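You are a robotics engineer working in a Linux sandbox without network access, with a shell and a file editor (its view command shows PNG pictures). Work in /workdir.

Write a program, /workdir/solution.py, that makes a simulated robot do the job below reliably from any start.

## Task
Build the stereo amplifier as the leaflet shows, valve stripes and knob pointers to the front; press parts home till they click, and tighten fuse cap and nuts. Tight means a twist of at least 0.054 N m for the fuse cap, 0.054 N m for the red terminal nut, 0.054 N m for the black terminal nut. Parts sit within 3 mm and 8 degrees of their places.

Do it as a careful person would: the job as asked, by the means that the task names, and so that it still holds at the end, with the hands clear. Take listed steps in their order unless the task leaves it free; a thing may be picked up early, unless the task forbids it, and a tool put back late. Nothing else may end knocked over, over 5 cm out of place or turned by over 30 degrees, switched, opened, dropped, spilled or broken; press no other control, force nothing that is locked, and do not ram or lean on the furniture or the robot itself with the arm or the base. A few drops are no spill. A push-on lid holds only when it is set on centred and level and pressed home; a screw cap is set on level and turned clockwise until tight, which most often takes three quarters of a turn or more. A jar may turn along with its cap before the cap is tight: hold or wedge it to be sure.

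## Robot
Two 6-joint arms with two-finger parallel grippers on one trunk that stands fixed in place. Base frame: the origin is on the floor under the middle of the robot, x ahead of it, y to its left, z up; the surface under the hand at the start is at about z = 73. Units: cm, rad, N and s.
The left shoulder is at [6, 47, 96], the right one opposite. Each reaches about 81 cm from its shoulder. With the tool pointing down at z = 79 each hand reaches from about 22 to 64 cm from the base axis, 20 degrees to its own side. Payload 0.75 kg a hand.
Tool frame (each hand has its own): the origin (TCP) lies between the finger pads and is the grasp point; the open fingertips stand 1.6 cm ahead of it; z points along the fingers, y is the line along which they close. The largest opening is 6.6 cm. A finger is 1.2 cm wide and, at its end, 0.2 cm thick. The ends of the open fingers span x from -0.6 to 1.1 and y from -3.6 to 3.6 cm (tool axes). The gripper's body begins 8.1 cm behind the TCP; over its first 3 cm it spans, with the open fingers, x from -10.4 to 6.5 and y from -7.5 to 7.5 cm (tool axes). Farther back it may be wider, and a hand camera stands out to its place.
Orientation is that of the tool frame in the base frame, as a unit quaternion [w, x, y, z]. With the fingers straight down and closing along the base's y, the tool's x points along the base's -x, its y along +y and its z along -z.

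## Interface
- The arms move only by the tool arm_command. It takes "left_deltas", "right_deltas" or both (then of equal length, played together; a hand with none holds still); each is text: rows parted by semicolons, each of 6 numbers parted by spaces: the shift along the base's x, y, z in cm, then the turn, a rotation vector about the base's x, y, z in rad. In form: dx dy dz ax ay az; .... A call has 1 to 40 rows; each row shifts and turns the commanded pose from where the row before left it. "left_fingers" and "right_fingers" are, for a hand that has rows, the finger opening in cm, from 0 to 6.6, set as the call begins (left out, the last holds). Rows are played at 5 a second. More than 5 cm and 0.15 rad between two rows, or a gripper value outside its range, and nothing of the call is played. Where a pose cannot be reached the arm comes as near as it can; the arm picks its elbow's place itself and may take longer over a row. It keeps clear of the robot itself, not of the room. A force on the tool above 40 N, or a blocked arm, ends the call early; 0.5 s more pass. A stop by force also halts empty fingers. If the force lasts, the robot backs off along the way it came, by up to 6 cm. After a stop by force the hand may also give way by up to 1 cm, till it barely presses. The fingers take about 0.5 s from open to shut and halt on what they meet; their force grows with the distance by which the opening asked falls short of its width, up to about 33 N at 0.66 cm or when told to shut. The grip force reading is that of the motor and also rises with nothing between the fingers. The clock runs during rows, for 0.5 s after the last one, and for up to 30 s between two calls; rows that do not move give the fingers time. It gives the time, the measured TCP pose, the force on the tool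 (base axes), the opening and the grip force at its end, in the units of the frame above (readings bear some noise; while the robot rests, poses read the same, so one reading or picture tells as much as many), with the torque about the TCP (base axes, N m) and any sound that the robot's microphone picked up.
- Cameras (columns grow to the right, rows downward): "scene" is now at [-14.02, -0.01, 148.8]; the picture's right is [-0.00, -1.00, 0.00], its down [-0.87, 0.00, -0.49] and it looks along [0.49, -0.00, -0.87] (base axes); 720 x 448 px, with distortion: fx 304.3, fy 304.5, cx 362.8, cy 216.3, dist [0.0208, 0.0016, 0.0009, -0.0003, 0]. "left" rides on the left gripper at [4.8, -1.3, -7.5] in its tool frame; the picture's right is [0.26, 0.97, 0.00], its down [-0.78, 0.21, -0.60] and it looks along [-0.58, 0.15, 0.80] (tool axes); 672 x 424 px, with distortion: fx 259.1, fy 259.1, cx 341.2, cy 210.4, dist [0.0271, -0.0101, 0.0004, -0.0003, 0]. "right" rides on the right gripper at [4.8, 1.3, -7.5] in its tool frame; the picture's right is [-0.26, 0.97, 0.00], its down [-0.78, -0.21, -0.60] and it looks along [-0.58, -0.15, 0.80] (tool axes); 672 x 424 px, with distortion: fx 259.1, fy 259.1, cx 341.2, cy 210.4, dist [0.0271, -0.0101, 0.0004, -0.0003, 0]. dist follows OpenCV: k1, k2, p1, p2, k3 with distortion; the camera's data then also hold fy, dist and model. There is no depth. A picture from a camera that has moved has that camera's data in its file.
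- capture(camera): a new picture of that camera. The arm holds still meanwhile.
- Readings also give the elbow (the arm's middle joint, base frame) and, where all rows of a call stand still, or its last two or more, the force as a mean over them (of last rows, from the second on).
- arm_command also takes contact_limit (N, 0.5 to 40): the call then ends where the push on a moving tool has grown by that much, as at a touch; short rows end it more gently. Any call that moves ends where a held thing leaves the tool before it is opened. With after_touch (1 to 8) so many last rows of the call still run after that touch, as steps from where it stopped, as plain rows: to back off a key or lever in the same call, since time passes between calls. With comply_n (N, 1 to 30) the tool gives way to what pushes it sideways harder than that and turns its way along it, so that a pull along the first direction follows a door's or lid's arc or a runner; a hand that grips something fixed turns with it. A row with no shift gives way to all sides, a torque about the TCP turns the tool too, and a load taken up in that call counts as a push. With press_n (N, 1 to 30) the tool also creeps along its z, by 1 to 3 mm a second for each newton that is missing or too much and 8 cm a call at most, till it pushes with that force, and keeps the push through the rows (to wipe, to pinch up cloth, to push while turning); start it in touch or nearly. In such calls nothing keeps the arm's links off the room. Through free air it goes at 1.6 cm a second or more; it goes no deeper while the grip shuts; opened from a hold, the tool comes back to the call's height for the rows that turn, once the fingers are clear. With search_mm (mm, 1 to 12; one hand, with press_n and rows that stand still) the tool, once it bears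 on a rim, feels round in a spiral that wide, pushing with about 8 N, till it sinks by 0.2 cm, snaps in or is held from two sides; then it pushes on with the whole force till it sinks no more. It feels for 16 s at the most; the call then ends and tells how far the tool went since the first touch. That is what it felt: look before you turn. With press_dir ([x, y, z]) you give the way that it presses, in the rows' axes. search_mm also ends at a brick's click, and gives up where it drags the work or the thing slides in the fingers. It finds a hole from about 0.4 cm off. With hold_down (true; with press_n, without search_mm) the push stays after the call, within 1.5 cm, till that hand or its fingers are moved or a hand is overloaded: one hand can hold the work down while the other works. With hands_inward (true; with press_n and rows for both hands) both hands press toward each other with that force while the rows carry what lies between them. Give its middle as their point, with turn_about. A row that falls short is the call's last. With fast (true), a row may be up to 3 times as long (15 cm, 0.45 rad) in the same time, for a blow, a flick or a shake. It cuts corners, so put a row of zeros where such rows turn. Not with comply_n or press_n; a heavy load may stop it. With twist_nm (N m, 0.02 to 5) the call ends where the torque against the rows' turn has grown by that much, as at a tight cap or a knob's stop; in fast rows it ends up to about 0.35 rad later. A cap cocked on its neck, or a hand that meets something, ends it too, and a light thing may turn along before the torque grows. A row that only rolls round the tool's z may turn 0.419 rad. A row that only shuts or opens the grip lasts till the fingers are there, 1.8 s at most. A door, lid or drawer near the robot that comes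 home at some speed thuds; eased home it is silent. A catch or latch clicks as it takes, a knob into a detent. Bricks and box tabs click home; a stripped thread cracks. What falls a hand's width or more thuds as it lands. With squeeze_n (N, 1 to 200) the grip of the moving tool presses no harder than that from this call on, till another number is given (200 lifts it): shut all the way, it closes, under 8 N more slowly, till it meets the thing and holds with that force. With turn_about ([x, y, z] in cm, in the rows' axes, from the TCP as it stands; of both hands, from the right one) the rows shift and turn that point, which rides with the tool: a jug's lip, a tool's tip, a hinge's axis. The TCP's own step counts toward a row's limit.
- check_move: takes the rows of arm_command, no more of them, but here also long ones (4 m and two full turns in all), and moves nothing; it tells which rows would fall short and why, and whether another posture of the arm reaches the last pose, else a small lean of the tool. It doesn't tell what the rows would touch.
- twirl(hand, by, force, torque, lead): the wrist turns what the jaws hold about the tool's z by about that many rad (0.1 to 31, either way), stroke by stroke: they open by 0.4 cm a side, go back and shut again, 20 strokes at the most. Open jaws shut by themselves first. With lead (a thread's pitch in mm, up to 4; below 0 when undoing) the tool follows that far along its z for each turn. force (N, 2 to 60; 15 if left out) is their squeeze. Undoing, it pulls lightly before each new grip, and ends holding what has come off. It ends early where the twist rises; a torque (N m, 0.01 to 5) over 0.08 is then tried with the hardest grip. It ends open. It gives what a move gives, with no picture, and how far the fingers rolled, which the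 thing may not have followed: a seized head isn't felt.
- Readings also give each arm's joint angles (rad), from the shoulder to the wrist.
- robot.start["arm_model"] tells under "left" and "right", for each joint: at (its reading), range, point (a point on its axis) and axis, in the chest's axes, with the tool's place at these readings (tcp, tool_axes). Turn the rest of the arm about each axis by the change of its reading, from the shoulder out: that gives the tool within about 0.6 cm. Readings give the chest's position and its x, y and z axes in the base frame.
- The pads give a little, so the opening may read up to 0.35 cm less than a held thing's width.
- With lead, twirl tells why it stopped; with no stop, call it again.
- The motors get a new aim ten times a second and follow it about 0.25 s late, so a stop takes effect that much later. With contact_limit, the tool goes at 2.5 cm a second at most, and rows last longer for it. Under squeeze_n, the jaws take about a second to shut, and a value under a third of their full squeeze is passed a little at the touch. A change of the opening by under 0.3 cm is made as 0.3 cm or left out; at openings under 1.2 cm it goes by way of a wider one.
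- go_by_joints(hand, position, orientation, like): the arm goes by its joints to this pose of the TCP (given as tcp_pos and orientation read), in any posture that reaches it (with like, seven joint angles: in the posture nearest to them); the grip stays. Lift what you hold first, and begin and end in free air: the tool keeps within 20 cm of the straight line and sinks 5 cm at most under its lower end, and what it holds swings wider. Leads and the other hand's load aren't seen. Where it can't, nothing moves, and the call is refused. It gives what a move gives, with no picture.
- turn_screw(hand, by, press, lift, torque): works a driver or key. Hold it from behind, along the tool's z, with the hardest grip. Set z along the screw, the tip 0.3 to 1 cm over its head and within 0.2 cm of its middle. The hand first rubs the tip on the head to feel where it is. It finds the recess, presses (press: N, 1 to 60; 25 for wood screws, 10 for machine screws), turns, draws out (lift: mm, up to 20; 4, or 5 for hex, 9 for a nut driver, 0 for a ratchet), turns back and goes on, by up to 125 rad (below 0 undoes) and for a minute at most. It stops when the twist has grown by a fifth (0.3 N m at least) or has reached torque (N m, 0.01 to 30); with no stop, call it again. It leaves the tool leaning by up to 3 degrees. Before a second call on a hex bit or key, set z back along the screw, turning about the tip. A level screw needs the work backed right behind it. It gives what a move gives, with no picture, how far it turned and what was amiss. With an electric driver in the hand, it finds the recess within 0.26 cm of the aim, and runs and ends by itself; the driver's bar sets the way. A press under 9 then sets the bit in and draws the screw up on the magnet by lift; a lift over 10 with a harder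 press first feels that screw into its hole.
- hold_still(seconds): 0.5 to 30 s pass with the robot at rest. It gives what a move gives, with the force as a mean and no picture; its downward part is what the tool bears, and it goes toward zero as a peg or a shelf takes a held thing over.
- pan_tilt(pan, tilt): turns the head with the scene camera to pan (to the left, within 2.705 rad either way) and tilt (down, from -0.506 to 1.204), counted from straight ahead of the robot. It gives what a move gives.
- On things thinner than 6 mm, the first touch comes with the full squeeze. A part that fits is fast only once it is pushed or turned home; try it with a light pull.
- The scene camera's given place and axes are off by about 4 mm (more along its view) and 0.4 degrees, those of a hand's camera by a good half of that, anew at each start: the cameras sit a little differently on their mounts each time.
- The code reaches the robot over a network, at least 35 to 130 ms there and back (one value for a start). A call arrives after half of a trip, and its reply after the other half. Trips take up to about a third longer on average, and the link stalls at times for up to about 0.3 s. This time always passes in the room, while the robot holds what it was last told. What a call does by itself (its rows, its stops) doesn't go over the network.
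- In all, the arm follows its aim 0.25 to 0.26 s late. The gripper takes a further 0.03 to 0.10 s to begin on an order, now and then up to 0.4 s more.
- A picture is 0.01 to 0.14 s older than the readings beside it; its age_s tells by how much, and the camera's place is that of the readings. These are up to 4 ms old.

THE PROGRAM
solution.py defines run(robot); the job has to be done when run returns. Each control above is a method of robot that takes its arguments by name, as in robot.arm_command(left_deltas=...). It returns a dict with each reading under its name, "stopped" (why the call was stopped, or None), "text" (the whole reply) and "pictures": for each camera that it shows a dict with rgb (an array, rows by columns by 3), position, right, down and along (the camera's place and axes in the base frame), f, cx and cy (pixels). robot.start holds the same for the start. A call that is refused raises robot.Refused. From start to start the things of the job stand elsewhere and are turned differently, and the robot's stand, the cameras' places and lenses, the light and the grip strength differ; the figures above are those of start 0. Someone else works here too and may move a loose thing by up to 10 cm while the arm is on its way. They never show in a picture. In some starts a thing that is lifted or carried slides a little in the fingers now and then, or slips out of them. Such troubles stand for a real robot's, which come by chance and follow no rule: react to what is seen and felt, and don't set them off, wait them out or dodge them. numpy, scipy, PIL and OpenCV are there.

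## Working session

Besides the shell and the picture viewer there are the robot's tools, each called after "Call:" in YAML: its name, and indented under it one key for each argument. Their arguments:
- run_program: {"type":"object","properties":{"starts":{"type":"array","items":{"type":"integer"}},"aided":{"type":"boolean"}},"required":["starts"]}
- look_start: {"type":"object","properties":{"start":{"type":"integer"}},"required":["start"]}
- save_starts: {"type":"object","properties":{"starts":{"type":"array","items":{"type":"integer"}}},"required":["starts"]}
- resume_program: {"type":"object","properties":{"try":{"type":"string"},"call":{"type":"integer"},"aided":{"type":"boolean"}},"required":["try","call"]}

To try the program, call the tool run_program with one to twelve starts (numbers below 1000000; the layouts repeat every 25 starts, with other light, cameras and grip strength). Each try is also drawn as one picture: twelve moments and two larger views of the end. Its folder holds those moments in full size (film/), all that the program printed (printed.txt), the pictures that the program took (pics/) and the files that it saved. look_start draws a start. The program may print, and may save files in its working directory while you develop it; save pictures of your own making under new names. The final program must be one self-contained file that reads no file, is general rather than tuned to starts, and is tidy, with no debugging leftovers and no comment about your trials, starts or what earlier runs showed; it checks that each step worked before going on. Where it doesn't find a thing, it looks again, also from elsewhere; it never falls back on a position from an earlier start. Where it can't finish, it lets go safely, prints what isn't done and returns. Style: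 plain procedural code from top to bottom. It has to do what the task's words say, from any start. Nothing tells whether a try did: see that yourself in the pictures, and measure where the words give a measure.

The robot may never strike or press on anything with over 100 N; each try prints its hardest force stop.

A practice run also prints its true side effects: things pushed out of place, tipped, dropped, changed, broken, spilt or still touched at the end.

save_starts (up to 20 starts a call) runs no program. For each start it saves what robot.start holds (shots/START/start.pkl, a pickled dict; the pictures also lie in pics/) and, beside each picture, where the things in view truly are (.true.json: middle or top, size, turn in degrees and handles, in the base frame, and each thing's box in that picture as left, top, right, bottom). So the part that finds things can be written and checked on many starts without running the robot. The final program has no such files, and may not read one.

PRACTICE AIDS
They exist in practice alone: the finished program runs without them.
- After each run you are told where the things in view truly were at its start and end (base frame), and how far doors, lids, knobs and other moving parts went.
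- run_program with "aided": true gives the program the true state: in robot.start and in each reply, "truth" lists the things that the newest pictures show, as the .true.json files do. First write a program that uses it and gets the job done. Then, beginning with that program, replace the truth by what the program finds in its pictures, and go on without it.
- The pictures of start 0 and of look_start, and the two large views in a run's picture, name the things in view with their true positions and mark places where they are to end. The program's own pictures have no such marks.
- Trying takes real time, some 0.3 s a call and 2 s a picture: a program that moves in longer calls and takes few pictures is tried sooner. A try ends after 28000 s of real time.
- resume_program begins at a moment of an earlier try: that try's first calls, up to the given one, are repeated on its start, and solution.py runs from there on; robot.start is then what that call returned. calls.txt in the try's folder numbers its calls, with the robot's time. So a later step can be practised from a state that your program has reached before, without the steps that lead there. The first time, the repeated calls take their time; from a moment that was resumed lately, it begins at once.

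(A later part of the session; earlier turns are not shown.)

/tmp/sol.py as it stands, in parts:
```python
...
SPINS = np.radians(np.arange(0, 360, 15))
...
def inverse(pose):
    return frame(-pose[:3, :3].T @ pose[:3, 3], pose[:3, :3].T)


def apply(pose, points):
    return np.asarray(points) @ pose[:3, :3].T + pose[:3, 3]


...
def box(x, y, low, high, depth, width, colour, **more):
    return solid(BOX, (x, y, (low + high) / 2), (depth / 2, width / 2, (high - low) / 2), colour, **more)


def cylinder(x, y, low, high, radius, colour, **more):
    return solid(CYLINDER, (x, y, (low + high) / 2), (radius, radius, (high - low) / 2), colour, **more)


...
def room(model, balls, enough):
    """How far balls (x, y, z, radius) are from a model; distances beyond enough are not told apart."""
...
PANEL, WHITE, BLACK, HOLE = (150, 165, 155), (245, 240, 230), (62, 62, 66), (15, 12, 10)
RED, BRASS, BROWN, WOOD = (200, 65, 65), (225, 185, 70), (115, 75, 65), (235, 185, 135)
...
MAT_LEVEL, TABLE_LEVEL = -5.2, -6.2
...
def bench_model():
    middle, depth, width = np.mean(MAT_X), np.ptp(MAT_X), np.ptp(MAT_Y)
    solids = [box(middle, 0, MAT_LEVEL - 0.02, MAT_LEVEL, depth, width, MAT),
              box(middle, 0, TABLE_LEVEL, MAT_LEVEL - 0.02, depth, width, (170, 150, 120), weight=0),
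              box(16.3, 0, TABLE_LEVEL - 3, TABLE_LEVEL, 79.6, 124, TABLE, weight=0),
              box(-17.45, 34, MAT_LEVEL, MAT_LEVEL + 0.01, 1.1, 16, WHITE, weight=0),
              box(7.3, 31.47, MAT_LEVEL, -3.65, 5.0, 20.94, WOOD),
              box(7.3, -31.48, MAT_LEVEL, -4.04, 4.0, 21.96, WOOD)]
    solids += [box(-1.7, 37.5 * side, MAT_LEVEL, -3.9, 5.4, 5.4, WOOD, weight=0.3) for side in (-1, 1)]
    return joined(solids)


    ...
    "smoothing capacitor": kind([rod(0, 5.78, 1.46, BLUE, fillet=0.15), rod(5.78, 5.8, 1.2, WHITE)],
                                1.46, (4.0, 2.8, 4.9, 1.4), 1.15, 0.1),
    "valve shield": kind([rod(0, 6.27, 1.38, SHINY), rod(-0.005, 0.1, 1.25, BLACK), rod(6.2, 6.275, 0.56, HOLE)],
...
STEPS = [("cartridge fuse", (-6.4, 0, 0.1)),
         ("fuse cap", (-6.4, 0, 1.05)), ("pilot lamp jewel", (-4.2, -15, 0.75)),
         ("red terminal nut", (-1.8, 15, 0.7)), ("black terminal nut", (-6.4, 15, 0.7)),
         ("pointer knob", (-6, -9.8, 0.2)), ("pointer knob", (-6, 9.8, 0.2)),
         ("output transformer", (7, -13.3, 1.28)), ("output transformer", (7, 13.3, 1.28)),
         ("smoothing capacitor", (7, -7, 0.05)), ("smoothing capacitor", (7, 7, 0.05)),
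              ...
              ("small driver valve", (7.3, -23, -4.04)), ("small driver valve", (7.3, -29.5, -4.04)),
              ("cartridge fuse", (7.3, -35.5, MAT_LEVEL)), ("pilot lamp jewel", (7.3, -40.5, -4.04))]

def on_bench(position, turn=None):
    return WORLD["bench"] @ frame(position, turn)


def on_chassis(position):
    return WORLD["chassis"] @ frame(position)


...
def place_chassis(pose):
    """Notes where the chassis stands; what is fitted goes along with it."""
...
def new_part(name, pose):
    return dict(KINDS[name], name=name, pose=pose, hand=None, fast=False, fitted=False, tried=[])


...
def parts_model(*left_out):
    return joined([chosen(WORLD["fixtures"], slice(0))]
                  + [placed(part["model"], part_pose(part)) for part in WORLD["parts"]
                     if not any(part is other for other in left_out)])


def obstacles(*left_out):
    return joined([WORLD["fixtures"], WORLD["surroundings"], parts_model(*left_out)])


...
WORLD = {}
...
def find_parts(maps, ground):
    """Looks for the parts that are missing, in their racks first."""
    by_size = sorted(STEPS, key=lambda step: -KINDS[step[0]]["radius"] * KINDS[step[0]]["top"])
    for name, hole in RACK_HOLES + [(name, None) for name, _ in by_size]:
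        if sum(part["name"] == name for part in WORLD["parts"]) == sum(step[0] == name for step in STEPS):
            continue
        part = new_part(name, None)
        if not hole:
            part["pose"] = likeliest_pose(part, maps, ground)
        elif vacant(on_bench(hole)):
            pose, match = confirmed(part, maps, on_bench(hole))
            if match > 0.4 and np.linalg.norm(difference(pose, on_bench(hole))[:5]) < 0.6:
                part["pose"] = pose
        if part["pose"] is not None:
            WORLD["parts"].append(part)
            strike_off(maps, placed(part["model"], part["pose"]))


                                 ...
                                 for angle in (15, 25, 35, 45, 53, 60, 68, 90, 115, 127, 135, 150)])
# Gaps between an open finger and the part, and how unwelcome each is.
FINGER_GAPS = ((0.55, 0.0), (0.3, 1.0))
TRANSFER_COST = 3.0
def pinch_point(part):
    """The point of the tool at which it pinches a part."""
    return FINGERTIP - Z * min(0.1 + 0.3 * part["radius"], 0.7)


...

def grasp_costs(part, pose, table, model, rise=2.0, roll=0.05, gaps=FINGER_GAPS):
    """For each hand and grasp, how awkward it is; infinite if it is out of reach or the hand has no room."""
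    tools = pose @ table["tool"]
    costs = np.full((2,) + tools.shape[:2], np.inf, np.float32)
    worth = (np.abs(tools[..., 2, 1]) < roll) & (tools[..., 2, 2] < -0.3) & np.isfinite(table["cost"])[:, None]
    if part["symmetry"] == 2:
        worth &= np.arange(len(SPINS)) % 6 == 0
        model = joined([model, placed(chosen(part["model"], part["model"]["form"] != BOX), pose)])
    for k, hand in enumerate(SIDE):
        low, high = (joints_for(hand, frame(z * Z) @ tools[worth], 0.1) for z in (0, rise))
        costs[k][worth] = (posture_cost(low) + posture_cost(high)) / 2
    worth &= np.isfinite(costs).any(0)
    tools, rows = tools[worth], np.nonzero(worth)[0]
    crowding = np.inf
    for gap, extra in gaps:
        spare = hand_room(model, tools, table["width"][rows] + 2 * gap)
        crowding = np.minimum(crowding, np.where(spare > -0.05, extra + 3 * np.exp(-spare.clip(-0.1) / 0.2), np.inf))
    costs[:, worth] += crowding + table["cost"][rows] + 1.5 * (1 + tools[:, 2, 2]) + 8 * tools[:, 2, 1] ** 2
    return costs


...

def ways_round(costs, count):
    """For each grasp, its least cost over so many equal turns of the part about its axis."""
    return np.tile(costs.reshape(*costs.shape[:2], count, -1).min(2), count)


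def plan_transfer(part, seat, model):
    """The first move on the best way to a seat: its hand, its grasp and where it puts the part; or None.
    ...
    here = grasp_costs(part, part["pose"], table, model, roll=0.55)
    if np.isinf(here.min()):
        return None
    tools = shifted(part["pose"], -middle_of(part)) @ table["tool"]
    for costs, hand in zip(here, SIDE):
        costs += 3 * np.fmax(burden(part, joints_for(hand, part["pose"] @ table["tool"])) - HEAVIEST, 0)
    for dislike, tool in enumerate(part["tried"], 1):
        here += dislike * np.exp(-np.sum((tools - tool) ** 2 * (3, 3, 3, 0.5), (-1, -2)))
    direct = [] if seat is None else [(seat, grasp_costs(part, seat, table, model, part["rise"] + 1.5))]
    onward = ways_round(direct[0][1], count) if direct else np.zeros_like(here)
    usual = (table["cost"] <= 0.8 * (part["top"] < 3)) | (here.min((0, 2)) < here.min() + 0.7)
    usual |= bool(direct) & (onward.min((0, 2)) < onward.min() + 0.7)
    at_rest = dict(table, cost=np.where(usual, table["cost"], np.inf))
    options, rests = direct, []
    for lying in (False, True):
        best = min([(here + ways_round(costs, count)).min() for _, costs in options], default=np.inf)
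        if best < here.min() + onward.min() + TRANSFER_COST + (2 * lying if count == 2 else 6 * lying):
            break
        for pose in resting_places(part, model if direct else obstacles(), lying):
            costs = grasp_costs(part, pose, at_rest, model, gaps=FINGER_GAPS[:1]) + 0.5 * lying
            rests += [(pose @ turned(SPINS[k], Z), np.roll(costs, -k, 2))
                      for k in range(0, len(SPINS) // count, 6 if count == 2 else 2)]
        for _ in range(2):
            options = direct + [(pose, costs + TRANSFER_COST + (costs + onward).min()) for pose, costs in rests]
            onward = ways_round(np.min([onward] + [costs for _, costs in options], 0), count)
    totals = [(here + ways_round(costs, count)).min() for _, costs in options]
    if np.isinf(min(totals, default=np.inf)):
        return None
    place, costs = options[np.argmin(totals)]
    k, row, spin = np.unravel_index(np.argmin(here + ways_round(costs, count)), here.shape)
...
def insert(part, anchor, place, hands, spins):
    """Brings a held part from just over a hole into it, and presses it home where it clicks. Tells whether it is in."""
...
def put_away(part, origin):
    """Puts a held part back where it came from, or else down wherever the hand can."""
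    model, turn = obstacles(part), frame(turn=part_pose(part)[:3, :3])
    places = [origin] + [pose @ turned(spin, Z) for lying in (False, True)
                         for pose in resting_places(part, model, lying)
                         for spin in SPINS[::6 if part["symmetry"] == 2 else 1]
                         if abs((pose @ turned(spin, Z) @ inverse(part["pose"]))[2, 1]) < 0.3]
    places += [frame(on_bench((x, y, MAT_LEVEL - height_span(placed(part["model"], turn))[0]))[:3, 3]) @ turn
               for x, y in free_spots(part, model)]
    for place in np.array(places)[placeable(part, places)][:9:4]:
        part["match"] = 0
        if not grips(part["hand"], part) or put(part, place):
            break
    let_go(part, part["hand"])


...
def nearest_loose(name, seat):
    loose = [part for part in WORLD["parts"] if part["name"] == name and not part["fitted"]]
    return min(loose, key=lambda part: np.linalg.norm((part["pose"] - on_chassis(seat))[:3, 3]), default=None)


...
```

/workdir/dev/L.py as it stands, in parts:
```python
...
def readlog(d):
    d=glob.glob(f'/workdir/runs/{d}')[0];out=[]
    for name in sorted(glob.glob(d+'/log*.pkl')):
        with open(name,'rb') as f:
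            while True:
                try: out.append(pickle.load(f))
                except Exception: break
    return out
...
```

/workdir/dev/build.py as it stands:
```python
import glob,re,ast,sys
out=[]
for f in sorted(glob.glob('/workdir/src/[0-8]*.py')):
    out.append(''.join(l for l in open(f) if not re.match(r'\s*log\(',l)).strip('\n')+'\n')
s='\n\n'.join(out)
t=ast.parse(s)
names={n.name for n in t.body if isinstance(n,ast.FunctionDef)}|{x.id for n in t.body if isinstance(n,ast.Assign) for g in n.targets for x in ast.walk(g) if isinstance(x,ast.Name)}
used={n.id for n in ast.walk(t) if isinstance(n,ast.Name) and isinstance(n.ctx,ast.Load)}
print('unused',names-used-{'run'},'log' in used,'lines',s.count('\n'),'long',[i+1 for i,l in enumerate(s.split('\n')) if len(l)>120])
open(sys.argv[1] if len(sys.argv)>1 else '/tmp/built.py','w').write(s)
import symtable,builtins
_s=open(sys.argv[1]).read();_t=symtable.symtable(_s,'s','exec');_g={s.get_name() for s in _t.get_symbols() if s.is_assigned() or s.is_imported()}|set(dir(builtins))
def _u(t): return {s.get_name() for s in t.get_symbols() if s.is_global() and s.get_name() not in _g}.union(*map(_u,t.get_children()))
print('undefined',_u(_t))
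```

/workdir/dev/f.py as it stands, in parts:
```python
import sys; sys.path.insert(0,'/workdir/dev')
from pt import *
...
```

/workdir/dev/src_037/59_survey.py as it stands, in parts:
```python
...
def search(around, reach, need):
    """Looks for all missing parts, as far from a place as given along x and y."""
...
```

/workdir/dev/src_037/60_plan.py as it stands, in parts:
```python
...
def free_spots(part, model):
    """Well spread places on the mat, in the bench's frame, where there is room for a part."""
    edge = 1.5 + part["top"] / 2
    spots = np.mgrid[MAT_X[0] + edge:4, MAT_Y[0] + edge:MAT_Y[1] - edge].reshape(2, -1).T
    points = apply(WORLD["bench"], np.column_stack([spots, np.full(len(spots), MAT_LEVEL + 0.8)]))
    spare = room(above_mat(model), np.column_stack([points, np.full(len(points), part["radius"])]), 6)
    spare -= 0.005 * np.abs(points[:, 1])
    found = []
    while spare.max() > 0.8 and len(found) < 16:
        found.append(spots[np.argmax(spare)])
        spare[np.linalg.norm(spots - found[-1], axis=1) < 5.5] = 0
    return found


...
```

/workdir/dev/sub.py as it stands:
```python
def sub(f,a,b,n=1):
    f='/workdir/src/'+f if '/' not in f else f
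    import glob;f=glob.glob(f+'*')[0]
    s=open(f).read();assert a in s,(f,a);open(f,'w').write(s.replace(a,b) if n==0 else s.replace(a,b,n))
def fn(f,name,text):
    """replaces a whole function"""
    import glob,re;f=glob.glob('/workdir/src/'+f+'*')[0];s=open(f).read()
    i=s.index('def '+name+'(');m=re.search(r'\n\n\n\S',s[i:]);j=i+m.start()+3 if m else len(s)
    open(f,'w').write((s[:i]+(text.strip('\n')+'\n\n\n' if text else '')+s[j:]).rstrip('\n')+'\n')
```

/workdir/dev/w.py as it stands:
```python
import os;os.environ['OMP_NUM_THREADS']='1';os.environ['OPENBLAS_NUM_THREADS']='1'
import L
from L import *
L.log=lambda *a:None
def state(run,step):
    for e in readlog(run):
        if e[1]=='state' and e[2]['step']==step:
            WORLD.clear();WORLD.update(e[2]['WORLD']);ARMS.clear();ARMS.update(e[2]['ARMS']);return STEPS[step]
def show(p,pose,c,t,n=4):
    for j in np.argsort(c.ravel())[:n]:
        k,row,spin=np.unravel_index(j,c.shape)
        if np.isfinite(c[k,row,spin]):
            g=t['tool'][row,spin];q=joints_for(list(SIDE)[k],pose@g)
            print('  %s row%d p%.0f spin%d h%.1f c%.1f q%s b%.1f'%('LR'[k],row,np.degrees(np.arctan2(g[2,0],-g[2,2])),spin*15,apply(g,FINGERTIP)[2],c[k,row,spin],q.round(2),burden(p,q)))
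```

```bash
cd /workdir && cat > /tmp/ed.py <<'EOF'
import sys; sys.path.insert(0,'/workdir/dev')
from sub import *
sub('42','''("pilot lamp jewel", (7.3, -40.5, -4.04))]''','''("pilot lamp jewel", (7.3, -40.5, -4.04)),
              ("output transformer", (-1.7, 37.5, -3.85)), ("output transformer", (-1.7, -37.5, -3.85))]''')
fn('42','vacant','''
def vacant(hole, part):
    radius = max(part["radius"], 1)
    return room(parts_model(part), np.r_[hole[:3, 3] + radius * Z, radius][None], 1)[0] > 0
''')
sub('42','(4.0, 2.8, 4.9, 1.4)','(4.0, 2.8, 4.9, 1.4, 5.35)')
sub('58','vacant(on_bench(hole))','vacant(on_bench(hole), part)')
sub('40','''    solids += [box(-1.7, 37.5 * side, MAT_LEVEL, -3.9, 5.4, 5.4, WOOD, weight=0.3) for side in (-1, 1)]
''','''    solids += [box(-1.7, 37.5 * side, MAT_LEVEL, -3.9, 5.4, 5.4, WOOD, weight=0.3) for side in (-1, 1)]
    solids += [cylinder(-1.7, y, -3.9, -3.89, 0.29, HOLE, weight=0.5) for y in (-39, -36, 36, 39)]
''')
sub('60','''# Gaps between an open finger and the part, and how unwelcome each is.
FINGER_GAPS = ((0.55, 0.0), (0.3, 1.0))''','''# Gaps between an open finger and the part, and how unwelcome each is. The last will do only to let go.
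FINGER_GAPS = ((0.55, 0.0), (0.3, 1.0), (0.05, 2.5))''')
sub('60','gaps=FINGER_GAPS):','gaps=FINGER_GAPS[:2]):')
sub('60','''    direct = [] if seat is None else [(seat, grasp_costs(part, seat, table, model, part["rise"] + 1.5))]
''','''    direct = []
    if seat is not None:
        direct.append((seat, grasp_costs(part, seat, table, model, part["rise"] + 1.5, gaps=FINGER_GAPS)))
''')
sub('60','''def ways_round(''','''def resting_spins(part, lying):
    """Which of the spins about its axis a part can rest at."""
    return np.arange(0, len(SPINS), 2 if part["symmetry"] != 2 else 6 if lying else 12)


def ways_round(''')
sub('60','''gaps=FINGER_GAPS[:1]) + 0.5 * lying
''','''gaps=FINGER_GAPS[:1])
            costs += 0.5 if lying else 2 * (count == 2)
''')
sub('60','''for k in range(0, len(SPINS) // count, 6 if count == 2 else 2)]''','''for k in resting_spins(part, lying) if k < len(SPINS) // count]''')
sub('65','''SPINS[::6 if part["symmetry"] == 2 else 1]''','SPINS[resting_spins(part, lying)]')
EOF
python /tmp/ed.py; python dev/build.py /tmp/sol.py; cd dev; cat > seq.py <<'EOF'
"""seq.py run : the planner through all steps, from the state after the search and the inspected poses"""
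from w import *
run=sys.argv[1];state(run,0);place_chassis(WORLD['chassis'])
seen=set()
for e in readlog(run):
    if e[1]=='fit' and e[2]['tag']=='inspect' and e[2]['index'] not in seen: seen.add(e[2]['index']);WORLD['parts'][e[2]['index']]['pose']=e[2]['pose']
WORLD['parts']=[new_part(p['name'],p['pose']) for p in WORLD['parts']]
for name,seat in STEPS:
    p=nearest_loose(name,seat);o=name[:14]+':';t=time.time()
    for n in range(6):
        m=plan_transfer(p,on_chassis(seat),obstacles(p))
        if not m: o+=' NONE';break
        g=m['grasp'];p['pose']=m['place'];o+=' %s%.0fh%.1f'%(m['hand'][0].upper(),np.degrees(np.arccos(-g[2,2])),apply(g,pinch_point(p))[2])
        if np.linalg.norm((m['place']-on_chassis(seat))[:3,3])<.5: break
        o+='>%.0f,%.0f'%tuple(apply(inverse(WORLD['bench']),m['place'][:3,3])[:2])
    p.update(pose=on_chassis(seat),fitted=True);print(o,'%.0fs'%(time.time()-t),end=' | ')
print()
EOF
for r in 038_start21 038_start22 038_start109 033_start51 033_start57; do python seq.py $r > /tmp/seq_$r.txt 2>&1 & done; wait; tail -n 5 /tmp/seq_*; nproc
```

```text
unused set() False lines 2380 long []
undefined set()
==> /tmp/seq_033_start51.txt <==
cartridge fuse: R25h2.8 0s | fuse cap: R68h1.6 0s | pilot lamp jew: R68h0.7 0s | red terminal n: R15h1.1>-16,-0 L15h1.1 1s | black terminal: R53h1.1 0s | pointer knob: L45h1.3 0s | pointer knob: L15h1.3 0s | output transfo: R53h2.7 0s | output transfo: L90h2.7>-13,29 L45h2.7 1s | smoothing capa: L68h4.0>-14,-6 R35h4.9 1s | smoothing capa: L45h4.9 0s | small driver v: R35h2.5 0s | small driver v: R15h2.5 0s | valve shield: R68h4.4 0s | valve shield: R68h4.4 0s | output valve: L53h4.6 0s | rectifier valv: L35h5.4 0s | output valve: L25h4.6 0s | 

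==> /tmp/seq_033_start57.txt <==
cartridge fuse: R25h2.8 0s | fuse cap: R53h1.6 0s | pilot lamp jew: R68h0.7 0s | red terminal n: R15h1.0>-16,-0 L15h1.1 1s | black terminal: R53h1.1 0s | pointer knob: L45h1.3 0s | pointer knob: L15h1.3 0s | output transfo: R60h2.7 0s | output transfo: L90h2.7>-10,31 L45h2.7 1s | smoothing capa: L90h4.0>-12,7 R35h4.9 1s | smoothing capa: L35h4.0 0s | small driver v: R35h2.5 0s | small driver v: R25h2.5 0s | valve shield: R68h4.4 0s | valve shield: R68h4.4 0s | output valve: L60h6.0 0s | rectifier valv: L35h5.4 0s | output valve: L15h4.6 0s | 

==> /tmp/seq_038_start109.txt <==
Traceback (most recent call last):
  File "/workdir/dev/seq.py", line 3, in <module>
    run=sys.argv[1];state(run,0);place_chassis(WORLD['chassis'])
                                               ~~~~~^^^^^^^^^^^
KeyError: 'chassis'

==> /tmp/seq_038_start21.txt <==
Traceback (most recent call last):
  File "/workdir/dev/seq.py", line 3, in <module>
    run=sys.argv[1];state(run,0);place_chassis(WORLD['chassis'])
                                               ~~~~~^^^^^^^^^^^
KeyError: 'chassis'

==> /tmp/seq_038_start22.txt <==
Traceback (most recent call last):
  File "/workdir/dev/seq.py", line 3, in <module>
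    run=sys.argv[1];state(run,0);place_chassis(WORLD['chassis'])
                                               ~~~~~^^^^^^^^^^^
KeyError: 'chassis'
2
```

```bash
cd /workdir/dev; sed -i 's/state(run,0);/state(run,0) or state(run,7);/' seq.py; rm /tmp/seq_*; for r in 038_start21 038_start22 038_start109; do python seq.py $r > /tmp/seq_$r.txt 2>&1 & done; wait; tail -n 5 /tmp/seq_*
```

```text
==> /tmp/seq_038_start109.txt <==
cartridge fuse: R15h2.8 0s | fuse cap: R60h1.6 0s | pilot lamp jew: R60h0.7 0s | red terminal n: L35h1.1 0s | black terminal: R45h1.1 0s | pointer knob: L35h1.3 0s | pointer knob: L0h1.3 0s | output transfo: R53h2.7 0s | output transfo: L90h2.7>-14,28 L45h2.7 1s | smoothing capa: L0h4.0>-14,6 R25h4.0 1s | smoothing capa: L25h4.0 0s | small driver v: R90h2.1>-13,-38 R45h2.5 1s | small driver v: R15h2.5 0s | valve shield: R45h4.4 0s | valve shield: R60h4.4 0s | output valve: L53h4.6 0s | rectifier valv: L25h5.4 0s | output valve: L15h4.6 0s | 

==> /tmp/seq_038_start21.txt <==
cartridge fuse: R35h2.8 0s | fuse cap: R68h1.6 1s | pilot lamp jew: R68h0.7 0s | red terminal n: R0h1.0>-16,-7 L25h1.0 1s | black terminal: R135h0.7>-16,-8 L45h1.1 2s | pointer knob: L25h1.3>-16,-7 R15h1.3 1s | pointer knob: L15h1.3 0s | output transfo: R45h2.7>-2,-38 R53h2.7 1s | output transfo: L60h2.7>-2,38 L53h2.7 1s | smoothing capa: R68h4.9 0s | smoothing capa: L115h4.0>-13,37 L68h4.9 1s | small driver v: R45h2.5 0s | small driver v: R25h2.5 0s | valve shield: R68h5.4 0s | valve shield: R68h4.4 0s | output valve: NONE 0s | rectifier valv: L45h5.4 0s | output valve: L25h4.6 0s | 

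==> /tmp/seq_038_start22.txt <==
cartridge fuse: R35h2.8 0s | fuse cap: R68h1.0 1s | pilot lamp jew: R60h0.7 0s | red terminal n: R15h1.1>-16,-4 L25h1.0 1s | black terminal: R15h1.1>-16,-4 L25h1.0 1s | pointer knob: L53h1.3 1s | pointer knob: L25h1.3 0s | output transfo: R35h2.7>-2,-38 R53h2.7 1s | output transfo: L68h2.7>-2,38 L53h2.7 1s | smoothing capa: R53h4.9 0s | smoothing capa: L90h4.0>-16,32 L68h4.9 1s | small driver v: R45h2.5 0s | small driver v: R25h2.5 0s | valve shield: R68h4.4>-14,-0 L35h4.4 1s | valve shield: R53h4.4 0s | output valve: NONE 0s | rectifier valv: L45h5.4 0s | output valve: L35h4.6 0s | 
```

```bash
cd /workdir/dev; python - <<'EOF'
from sub import *
sub('60','edge = 1.5 + part["top"] / 2','edge = min(1.5 + part["top"] / 2, 4.2)')
EOF
rm /tmp/seq_*; for r in 038_start21 038_start22; do python seq.py $r > /tmp/seq_$r.txt 2>&1 & done; wait; tail -n 5 /tmp/seq_*; sed -n 18,36p ../src/42*.py; sed -n 65,72p ../src/42*.py; grep -h -A0 "plan" ../runs/03[13]_*/out.txt | wc -l
```

```text
==> /tmp/seq_038_start21.txt <==
cartridge fuse: R35h2.8 0s | fuse cap: R68h1.6 0s | pilot lamp jew: R68h0.7 0s | red terminal n: R0h1.0>-16,-7 L25h1.0 1s | black terminal: R135h0.7>-16,-8 L45h1.1 1s | pointer knob: L25h1.3>-16,-7 R15h1.3 1s | pointer knob: L15h1.3 0s | output transfo: R45h2.7>-2,-38 R53h2.7 1s | output transfo: L60h2.7>-2,38 L53h2.7 1s | smoothing capa: R68h4.9 0s | smoothing capa: L115h4.0>-13,37 L68h4.9 1s | small driver v: R45h2.5 0s | small driver v: R25h2.5 0s | valve shield: R68h5.4 0s | valve shield: R68h4.4 0s | output valve: L25h4.6>-11,36 L90h4.6>-12,9 R60h6.0 1s | rectifier valv: L45h5.4 0s | output valve: L25h4.6 0s | 

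==> /tmp/seq_038_start22.txt <==
cartridge fuse: R35h2.8 0s | fuse cap: R68h1.0 0s | pilot lamp jew: R60h0.7 0s | red terminal n: R15h1.1>-16,-4 L25h1.0 1s | black terminal: R15h1.1>-16,-4 L25h1.0 1s | pointer knob: L53h1.3 0s | pointer knob: L25h1.3 0s | output transfo: R35h2.7>-2,-38 R53h2.7 1s | output transfo: L68h2.7>-2,38 L53h2.7 1s | smoothing capa: R53h4.9 0s | smoothing capa: L90h4.0>-16,32 L68h4.9 1s | small driver v: R45h2.5 0s | small driver v: R25h2.5 0s | valve shield: R68h4.4>-14,-1 L35h4.4 0s | valve shield: R53h4.4 0s | output valve: L25h4.6>-11,36 L90h4.6>-12,9 R53h4.6 1s | rectifier valv: L45h5.4 0s | output valve: L35h4.6 0s | 


def rod(low, high, radius, colour, **more):
    return cylinder(0, 0, low, high, radius, colour, **more)


def nut(colour):
    return kind([rod(0.33, 1.58, 0.88, colour), rod(0, 0.33, 0.6, colour), rod(-0.005, 1.585, 0.24, HOLE)],
                0.88, (1.05, 0.7), 1.05, 0.6, "screw")


def valve(bulb, dome, plate, mica, base, **handling):
    """A valve, from the profiles of its glass, the heights and size of its plate, and its base."""
    return kind([lathed(bulb, GLASS, weight=0.5), lathed(bulb[-1:] + dome, SHINY), box(0, 0, *plate, IRON, weight=0.5)]
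                + [rod(z, z + 0.03, mica, SHINY, weight=0.5) for z in (plate[0] - 0.03, plate[1])] + base,
                symmetry=1, **handling)


def octal_base(colour):
    "output valve": valve([(1.95, 1.46), (6.8, 1.46)], [(7.62, 1.2), (7.92, 0.5)], (2.82, 5.95, 1.0, 1.73), 1.2,
                          octal_base(EBONY), radius=1.46, grips=(4.6, 6.0), rise=1.35, proud=0.2),
    "rectifier valve": valve([(1.95, 1.4), (4.84, 1.93), (5.93, 1.99), (7.6, 1.61)], [(8.63, 1.07), (9.12, 0.23)],
                             (2.95, 6.55, 1.0, 1.78), 1.18, octal_base(BROWN),
                             radius=1.97, grips=(5.4,), rise=1.35, proud=0.2),
}

# The leaflet's steps: each part and its seat on the chassis.
1165
```

```bash
cd /workdir/dev; cat > /tmp/g.py <<'EOF'
import re,glob,numpy as np
for f in sorted(glob.glob('/workdir/runs/02[5-9]_*/out.txt')+glob.glob('/workdir/runs/03*_*/out.txt')):
    name=None;pl=None
    for l in open(f):
        if l.startswith('=='): name=l[3:18];pl=None
        m=re.search(r'plan (\w+) pitch (\S+) h (\S+).* to \[(\S+) (\S+) (\S+)\]',l)
        if m: pl=m;mv=[]
        if pl and 'MOVED '+name[:8] in l: mv.append(l[l.index('MOVED')+6+len(name)-4:].strip()[-48:])
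        t=re.search(r'inspect .* \[(\S+) (\S+) (\S+)\] t(\d+)',l)
        if t and pl:
            if float(pl[6])<-2 and any(k in name for k in('capa','shield','valve','driver')):
                half={'smoo':2.9,'valv':3.14,'smal':2.46,'outp':3.96,'rect':4.56}[name[:4]]
                d=np.hypot(float(t[1])-float(pl[4]),float(t[2])-float(pl[5]))
                dd=re.search(r' d \[(\S+) (\S+) ',l)
                print(name[:5],pl[2],'%.1f'%(np.hypot(float(dd[1]),float(dd[2]))/10),end='; ')
            pl=None
EOF
python /tmp/g.py
```

```text
smoot 90 0.0; smoot -90 0.2; smoot -53 0.1; smoot -53 0.2; valve -90 0.3; valve -90 0.1; valve -90 0.0; valve -90 0.0; valve -90 0.0; valve -90 0.1; valve -90 0.0; valve -90 0.0; valve -90 0.0; valve -90 0.1; valve -90 0.0; valve -90 0.1; valve -90 0.0; valve -90 0.0; valve -90 0.0; valve -90 0.0; valve -90 0.0; valve -90 0.0; valve -90 0.0; valve -90 0.0; valve -90 0.0; valve -90 0.0; valve -90 0.0; valve -90 0.0; valve -90 0.1; valve -90 0.0; smoot 90 0.2; smoot -53 0.1; smoot -90 0.2; valve -115 6.3; smoot 53 5.7; smoot -90 0.6; smoot -90 0.3; smoot 53 0.1; valve -90 0.1; smoot 90 0.0; smoot 60 0.0; smoot -90 0.4; smoot -45 0.0; smoot -45 0.1; valve 90 0.4; smoot 90 0.4; smoot 90 0.1; smoot 45 0.1; smoot -90 0.1; smoot 53 2.0; smoot -45 0.1; smoot 90 0.0; smoot -90 0.1; valve -115 0.1; smoot -90 0.2; smoot 68 0.1; smoot 60 0.1; valve -90 6.3; valve -90 0.9; smoot 60 0.0; smoot 90 0.1; smoot 53 0.1; smoot 90 0.0; smoot 45 0.1; valve 90 0.8; smoot 45 0.1; smoot 60 0.1; smoot 15 0.1; valve 90 0.1; smoot 90 5.7; smoot 53 0.1; smoot 53 0.1; small 0 0.1; smoot -68 0.1; smoot 53 0.1; smoot 90 0.2; valve 115 6.3; smoot 0 0.1; smoot -90 0.1; smoot 53 0.1; smoot -45 0.1; smoot 0 0.1; small 0 0.1; smoot -45 0.2; valve -90 6.3; smoot 90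 0.1; smoot -53 0.1; smoot -90 0.0; valve -115 0.0; smoot -68 0.1; valve -90 6.2; small -53 0.0; smoot 90 0.0; smoot 53 0.1; smoot -90 0.1; smoot -45 0.0; smoot 90 0.3; smoot 90 2.0; smoot 60 0.1; smoot 90 5.7; smoot -90 0.0; smoot -53 0.1; smoot 53 0.1; valve 115 0.8; smoot 53 5.8; smoot -90 0.0; smoot -90 0.1; smoot 53 0.1; small -115 0.1; valve -90 0.2; smoot 60 0.0; smoot 90 0.2; smoot 53 0.1; valve 90 0.1; smoot 45 5.8; smoot 90 0.0; smoot -68 0.1; smoot -90 0.1; smoot -15 0.1; valve -90 0.1; smoot -68 0.0; 
```

```bash
cd /workdir/dev; sed -i "s/print(name\[:5\],pl\[2\],'%.1f'%(np.hypot(float(dd\[1\]),float(dd\[2\]))\/10),end='; ')/np.hypot(float(dd[1]),float(dd[2]))>15 and print(f[14:26],name[:5],pl[0],l.strip()[:150])/" /tmp/g.py; python /tmp/g.py
```

```text
029_start13/ valve plan right pitch -115 h 4.6 w 2.76 to [-9.4 -30.9 -3.8] 1339 inspect [1337, 1339] [0.71 0.73] d [-0.1 62.7 -1.3] [-179 -1 -0] [0.73 25.88] [3.0 -27.9 -3.8] t90 TRUE [3.0 -27.9 -3.8] yaw 0.0 tilt 90
029_start14/ smoot plan left pitch 53 h 3.7 w 2.92 to [-12.2 36.6 -5.2] 948 inspect [945, 948] [0.73 0.55] d [-57.1 5.2 -1.2] [16 178 0] [0.58 26.40] [1.2 29.7 -3.8] t89 TRUE [1.2 29.7 -3.7] yaw -95.0 tilt 90
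029_start3/o smoot plan left pitch 53 h 3.7 w 2.92 to [-7.2 30.6 -5.2] 1340 inspect [1338, 1340] [0.69 0.52] d [-6.6 -19.0 17.2] [-78 45 -0] [0.55 17.13] [-6.4 31.3 -3.7] t90 TRUE [-6.4 31.3 -3.7] yaw -29.0 tilt 90
030_start11/ valve plan right pitch -90 h 4.4 w 2.76 to [-13.9 -34.3 -3.8] 265 inspect [263, 265] [0.52 0.53] d [-3.3 -62.8 -0.3] [-0 -1 179] [0.59 31.11] [-13.6 -20.4 -3.8] t90 TRUE [-13.6 -20.4 -3.8] yaw -3.0 tilt 90
031_start25/ smoot plan left pitch 90 h 4.0 w 2.92 to [-0.7 32.1 -3.7] 1200 inspect [1198, 1200] [0.71 0.43] d [55.5 -14.9 -0.3] [-45 -174 0] [0.75 29.19] [-3.7 23.1 -3.7] t90 TRUE [-3.6 23.1 -3.7] yaw -105.0 tilt 90
031_start27/ valve plan right pitch 115 h 4.6 w 2.76 to [-15.5 -20.4 -3.8] 1376 inspect [1374, 1376] [0.71 0.61] d [-58.0 23.5 -0.0] [67 167 0] [0.72 17.49] [1.1 -20.6 -3.8] t90 TRUE [1.1 -20.6 -3.8] yaw -112.0 tilt 90
031_start37/ valve plan right pitch -90 h 4.4 w 2.76 to [-9.9 -42.3 -3.8] 1335 inspect [1333, 1335] [0.70 0.73] d [-21.8 58.7 -1.0] [169 62 -0] [0.79 26.96] [2.9 -33.2 -3.9] t89 TRUE [2.9 -33.2 -3.8] yaw 21.0 tilt 90
031_start61/ valve plan right pitch -90 h 4.4 w 2.76 to [-12.5 -28.4 -3.8] 1487 inspect [1485, 1487] [0.68 0.73] d [-2.7 -62.1 -0.7] [-179 9 0] [0.71 37.24] [-13.6 -20.3 -3.8] t89 TRUE [-13.6 -20.4 -3.8] yaw -3.0 tilt 90
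033_start29/ smoot plan left pitch 90 h 4.0 w 2.92 to [-6.3 25.6 -3.7] 1177 inspect [1175, 1177] [0.68 0.64] d [-3.0 20.2 -85.2] [16 177 2] [0.53 10.42] [-5.3 24.9 -3.7] t89 TRUE [-5.3 25.0 -3.7] yaw 167.0 tilt 90
033_start35/ smoot plan left pitch 90 h 4.0 w 2.92 to [-7.6 29.1 -3.7] 996 inspect [994, 996] [0.68 0.52] d [-41.0 40.0 -0.4] [-126 -128 0] [0.57 23.48] [-4.2 24.3 -3.7] t90 TRUE [-4.2 24.3 -3.7] yaw 45.0 tilt 90
033_start39/ smoot plan left pitch 53 h 3.7 w 2.92 to [-12.2 36.6 -5.2] 936 inspect [933, 936] [0.67 0.53] d [-57.5 4.3 -0.8] [14 178 -0] [0.51 27.30] [1.2 29.7 -3.8] t89 TRUE [1.2 29.7 -3.7] yaw -95.0 tilt 90
033_start44/ smoot plan right pitch 45 h 3.6 w 2.92 to [-14.2 -29.4 -5.2] 1077 inspect [1075, 1077] [0.79 0.67] d [-16.3 -55.3 -1.0] [171 -50 0] [0.67 35.19] [-13.6 12.3 -3.7] t90 TRUE [-13.6 12.3 -3.7] yaw -16.0 tilt 90
```

```bash
cd /workdir; cat src/60_plan.py
```

```text
# ---------------------------------------------------------------------------
# Choosing grasps. A part that no hand can take straight to its seat is set down
# on the way, turned or within the other hand's reach, and taken anew.
# ---------------------------------------------------------------------------

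PITCHES = np.radians([0, 180] + [side * angle for side in (1, -1)
                                 for angle in (15, 25, 35, 45, 53, 60, 68, 90, 115, 127, 135, 150)])
# Gaps between an open finger and the part, and how unwelcome each is. The last will do only to let go.
FINGER_GAPS = ((0.55, 0.0), (0.3, 1.0), (0.05, 2.5))
TRANSFER_COST = 3.0


def pinch_point(part):
    """The point of the tool at which it pinches a part."""
    return FINGERTIP - Z * min(0.1 + 0.3 * part["radius"], 0.7)


def grasp_table(rows, point):
    """From rows of height, turn, width and cost: the tool's poses in a part's frame, by row and spin."""
    tools = [[frame(height * Z, rot(spin * Z) @ turn @ DOWN) for spin in SPINS] for height, turn, _, _ in rows]
    return {"tool": np.array(tools) @ frame(-point),
            "width": np.array([row[2] for row in rows]), "cost": np.array([row[3] for row in rows])}


def grasps(part):
    """The ways to take a part: by its sides, or for want of room by its ends."""
    rows = [(height, rot(pitch * Y), 2 * part["radius"], 0.8 * rank)
            for rank, height in enumerate(part["grips"]) for pitch in PITCHES]
    length = part["top"] - part["foot"]
    if part["symmetry"] == 2:
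        shallow = [(height, turn, width, cost + 1.5) for height, turn, width, cost in rows]
        ends = [(part["top"] / 2, rot(spin * Z) @ rot(side * np.pi / 2 * X), part["top"], 6.0)
                for spin in SPINS[:6] for side in (-1, 1)]
        return joined([grasp_table(rows, pinch_point(part)), grasp_table(shallow, FINGERTIP + 0.9 * Z)]
                      + [grasp_table(ends, FINGERTIP + (x, 0, 0.5)) for x in (-1.3, 0, 1.3)])
    if length < WIDE_OPEN - 0.7:
        rows += [(part["top"] - length / 2, rot(side * np.pi / 2 * X), length, 4.0) for side in (-1, 1)]
    return grasp_table(rows, pinch_point(part))


def posture_cost(q):
    cost = 2.0 * np.exp(-np.minimum(q - JOINT_LOW, JOINT_HIGH - q) / 0.22).sum(-1)
    return np.nan_to_num(cost + 0.03 * np.abs(q[..., 5]) + 0.1 * np.abs(q[..., 3]), nan=np.inf)


def hand_room(model, tools, openings):
    balls = SHUT_HAND + np.minimum(openings, WIDE_OPEN)[:, None, None] * HAND_SPREAD
    return room(model, moved_balls(tools, balls), 1.0).min(-1, initial=1.0)


def grasp_costs(part, pose, table, model, rise=2.0, roll=0.05, gaps=FINGER_GAPS[:2]):
    """For each hand and grasp, how awkward it is; infinite if it is out of reach or the hand has no room."""
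    tools = pose @ table["tool"]
    costs = np.full((2,) + tools.shape[:2], np.inf, np.float32)
    worth = (np.abs(tools[..., 2, 1]) < roll) & (tools[..., 2, 2] < -0.3) & np.isfinite(table["cost"])[:, None]
    if part["symmetry"] == 2:
        worth &= np.arange(len(SPINS)) % 6 == 0
        model = joined([model, placed(chosen(part["model"], part["model"]["form"] != BOX), pose)])
    for k, hand in enumerate(SIDE):
        low, high = (joints_for(hand, frame(z * Z) @ tools[worth], 0.1) for z in (0, rise))
        costs[k][worth] = (posture_cost(low) + posture_cost(high)) / 2
    worth &= np.isfinite(costs).any(0)
    tools, rows = tools[worth], np.nonzero(worth)[0]
    crowding = np.inf
    for gap, extra in gaps:
        spare = hand_room(model, tools, table["width"][rows] + 2 * gap)
        crowding = np.minimum(crowding, np.where(spare > -0.05, extra + 3 * np.exp(-spare.clip(-0.1) / 0.2), np.inf))
    costs[:, worth] += crowding + table["cost"][rows] + 1.5 * (1 + tools[:, 2, 2]) + 8 * tools[:, 2, 1] ** 2
    return costs


def above_mat(model):
    return chosen(model, model["centre"][:, 2] > TABLE_HEIGHT + 1.05)


def free_spots(part, model):
    """Well spread places on the mat, in the bench's frame, where there is room for a part."""
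    edge = min(1.5 + part["top"] / 2, 4.2)
    spots = np.mgrid[MAT_X[0] + edge:4, MAT_Y[0] + edge:MAT_Y[1] - edge].reshape(2, -1).T
    points = apply(WORLD["bench"], np.column_stack([spots, np.full(len(spots), MAT_LEVEL + 0.8)]))
    spare = room(above_mat(model), np.column_stack([points, np.full(len(points), part["radius"])]), 6)
    spare -= 0.005 * np.abs(points[:, 1])
    found = []
    while spare.max() > 0.8 and len(found) < 16:
        found.append(spots[np.argmax(spare)])
        spare[np.linalg.norm(spots - found[-1], axis=1) < 5.5] = 0
    return found


def resting_places(part, model, lying):
    """Free places to lay a part down in, or to stand it in; if it is on its head, also that way up."""
    model = above_mat(model)
    if lying:
        places = [on_bench((x, y, MAT_LEVEL + part["radius"]), rot(yaw * Z) @ rot(np.pi / 2 * Y))
                  @ frame(-part["top"] / 2 * Z) for x, y in free_spots(part, model) for yaw in SPINS[::2]]
        body = np.array([(0, side * part["radius"], z, 0.5) for side in (-1, 0, 1)
                         for z in np.linspace(part["foot"], part["top"], 5)])
        return [pose for pose in places if room(model, moved_balls(pose, body), 1).min() > 0]
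    holes = [on_bench(hole) for name, hole in RACK_HOLES if name == part["name"]]
    if holes or part["foot"] < -0.1:
        return [pose for pose in holes if vacant(pose, part)]
    stands = [np.eye(4)] + [frame(part["top"] * Z, DOWN)] * bool(part_pose(part)[2, 2] < -0.9)
    return [on_bench((x, y, MAT_LEVEL)) @ stand for x, y in free_spots(part, model) for stand in stands]


def resting_spins(part, lying):
    """Which of the spins about its axis a part can rest at."""
    return np.arange(0, len(SPINS), 2 if part["symmetry"] != 2 else 6 if lying else 12)


def ways_round(costs, count):
    """For each grasp, its least cost over so many equal turns of the part about its axis."""
    return np.tile(costs.reshape(*costs.shape[:2], count, -1).min(2), count)


def plan_transfer(part, seat, model):
    """The first move on the best way to a seat: its hand, its grasp and where it puts the part; or None.
    Without a seat, the part is just moved aside. Grasps like those that have failed are shunned."""
    table, count = grasps(part), part["symmetry"]
    here = grasp_costs(part, part["pose"], table, model, roll=0.55)
    if np.isinf(here.min()):
        return None
    tools = shifted(part["pose"], -middle_of(part)) @ table["tool"]
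    for costs, hand in zip(here, SIDE):
        costs += 3 * np.fmax(burden(part, joints_for(hand, part["pose"] @ table["tool"])) - HEAVIEST, 0)
    for dislike, tool in enumerate(part["tried"], 1):
        here += dislike * np.exp(-np.sum((tools - tool) ** 2 * (3, 3, 3, 0.5), (-1, -2)))
    direct = []
    if seat is not None:
        direct.append((seat, grasp_costs(part, seat, table, model, part["rise"] + 1.5, gaps=FINGER_GAPS)))
    onward = ways_round(direct[0][1], count) if direct else np.zeros_like(here)
    usual = (table["cost"] <= 0.8 * (part["top"] < 3)) | (here.min((0, 2)) < here.min() + 0.7)
    usual |= bool(direct) & (onward.min((0, 2)) < onward.min() + 0.7)
    at_rest = dict(table, cost=np.where(usual, table["cost"], np.inf))
    options, rests = direct, []
    for lying in (False, True):
        best = min([(here + ways_round(costs, count)).min() for _, costs in options], default=np.inf)
        if best < here.min() + onward.min() + TRANSFER_COST + (2 * lying if count == 2 else 6 * lying):
            break
        for pose in resting_places(part, model if direct else obstacles(), lying):
            costs = grasp_costs(part, pose, at_rest, model, gaps=FINGER_GAPS[:1])
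            costs += 0.5 if lying else 2 * (count == 2)
            rests += [(pose @ turned(SPINS[k], Z), np.roll(costs, -k, 2))
                      for k in resting_spins(part, lying) if k < len(SPINS) // count]
        for _ in range(2):
            options = direct + [(pose, costs + TRANSFER_COST + (costs + onward).min()) for pose, costs in rests]
            onward = ways_round(np.min([onward] + [costs for _, costs in options], 0), count)
    totals = [(here + ways_round(costs, count)).min() for _, costs in options]
    if np.isinf(min(totals, default=np.inf)):
        return None
    place, costs = options[np.argmin(totals)]
    k, row, spin = np.unravel_index(np.argmin(here + ways_round(costs, count)), here.shape)
    turns = np.arange(0, len(SPINS), len(SPINS) // count)
    turn = turns[np.argmin(costs[k, row, (spin + turns) % len(SPINS)])]
    return {"hand": list(SIDE)[k], "grasp": table["tool"][row, spin], "width": table["width"][row],
            "place": place @ turned(SPINS[turn], Z)}
```

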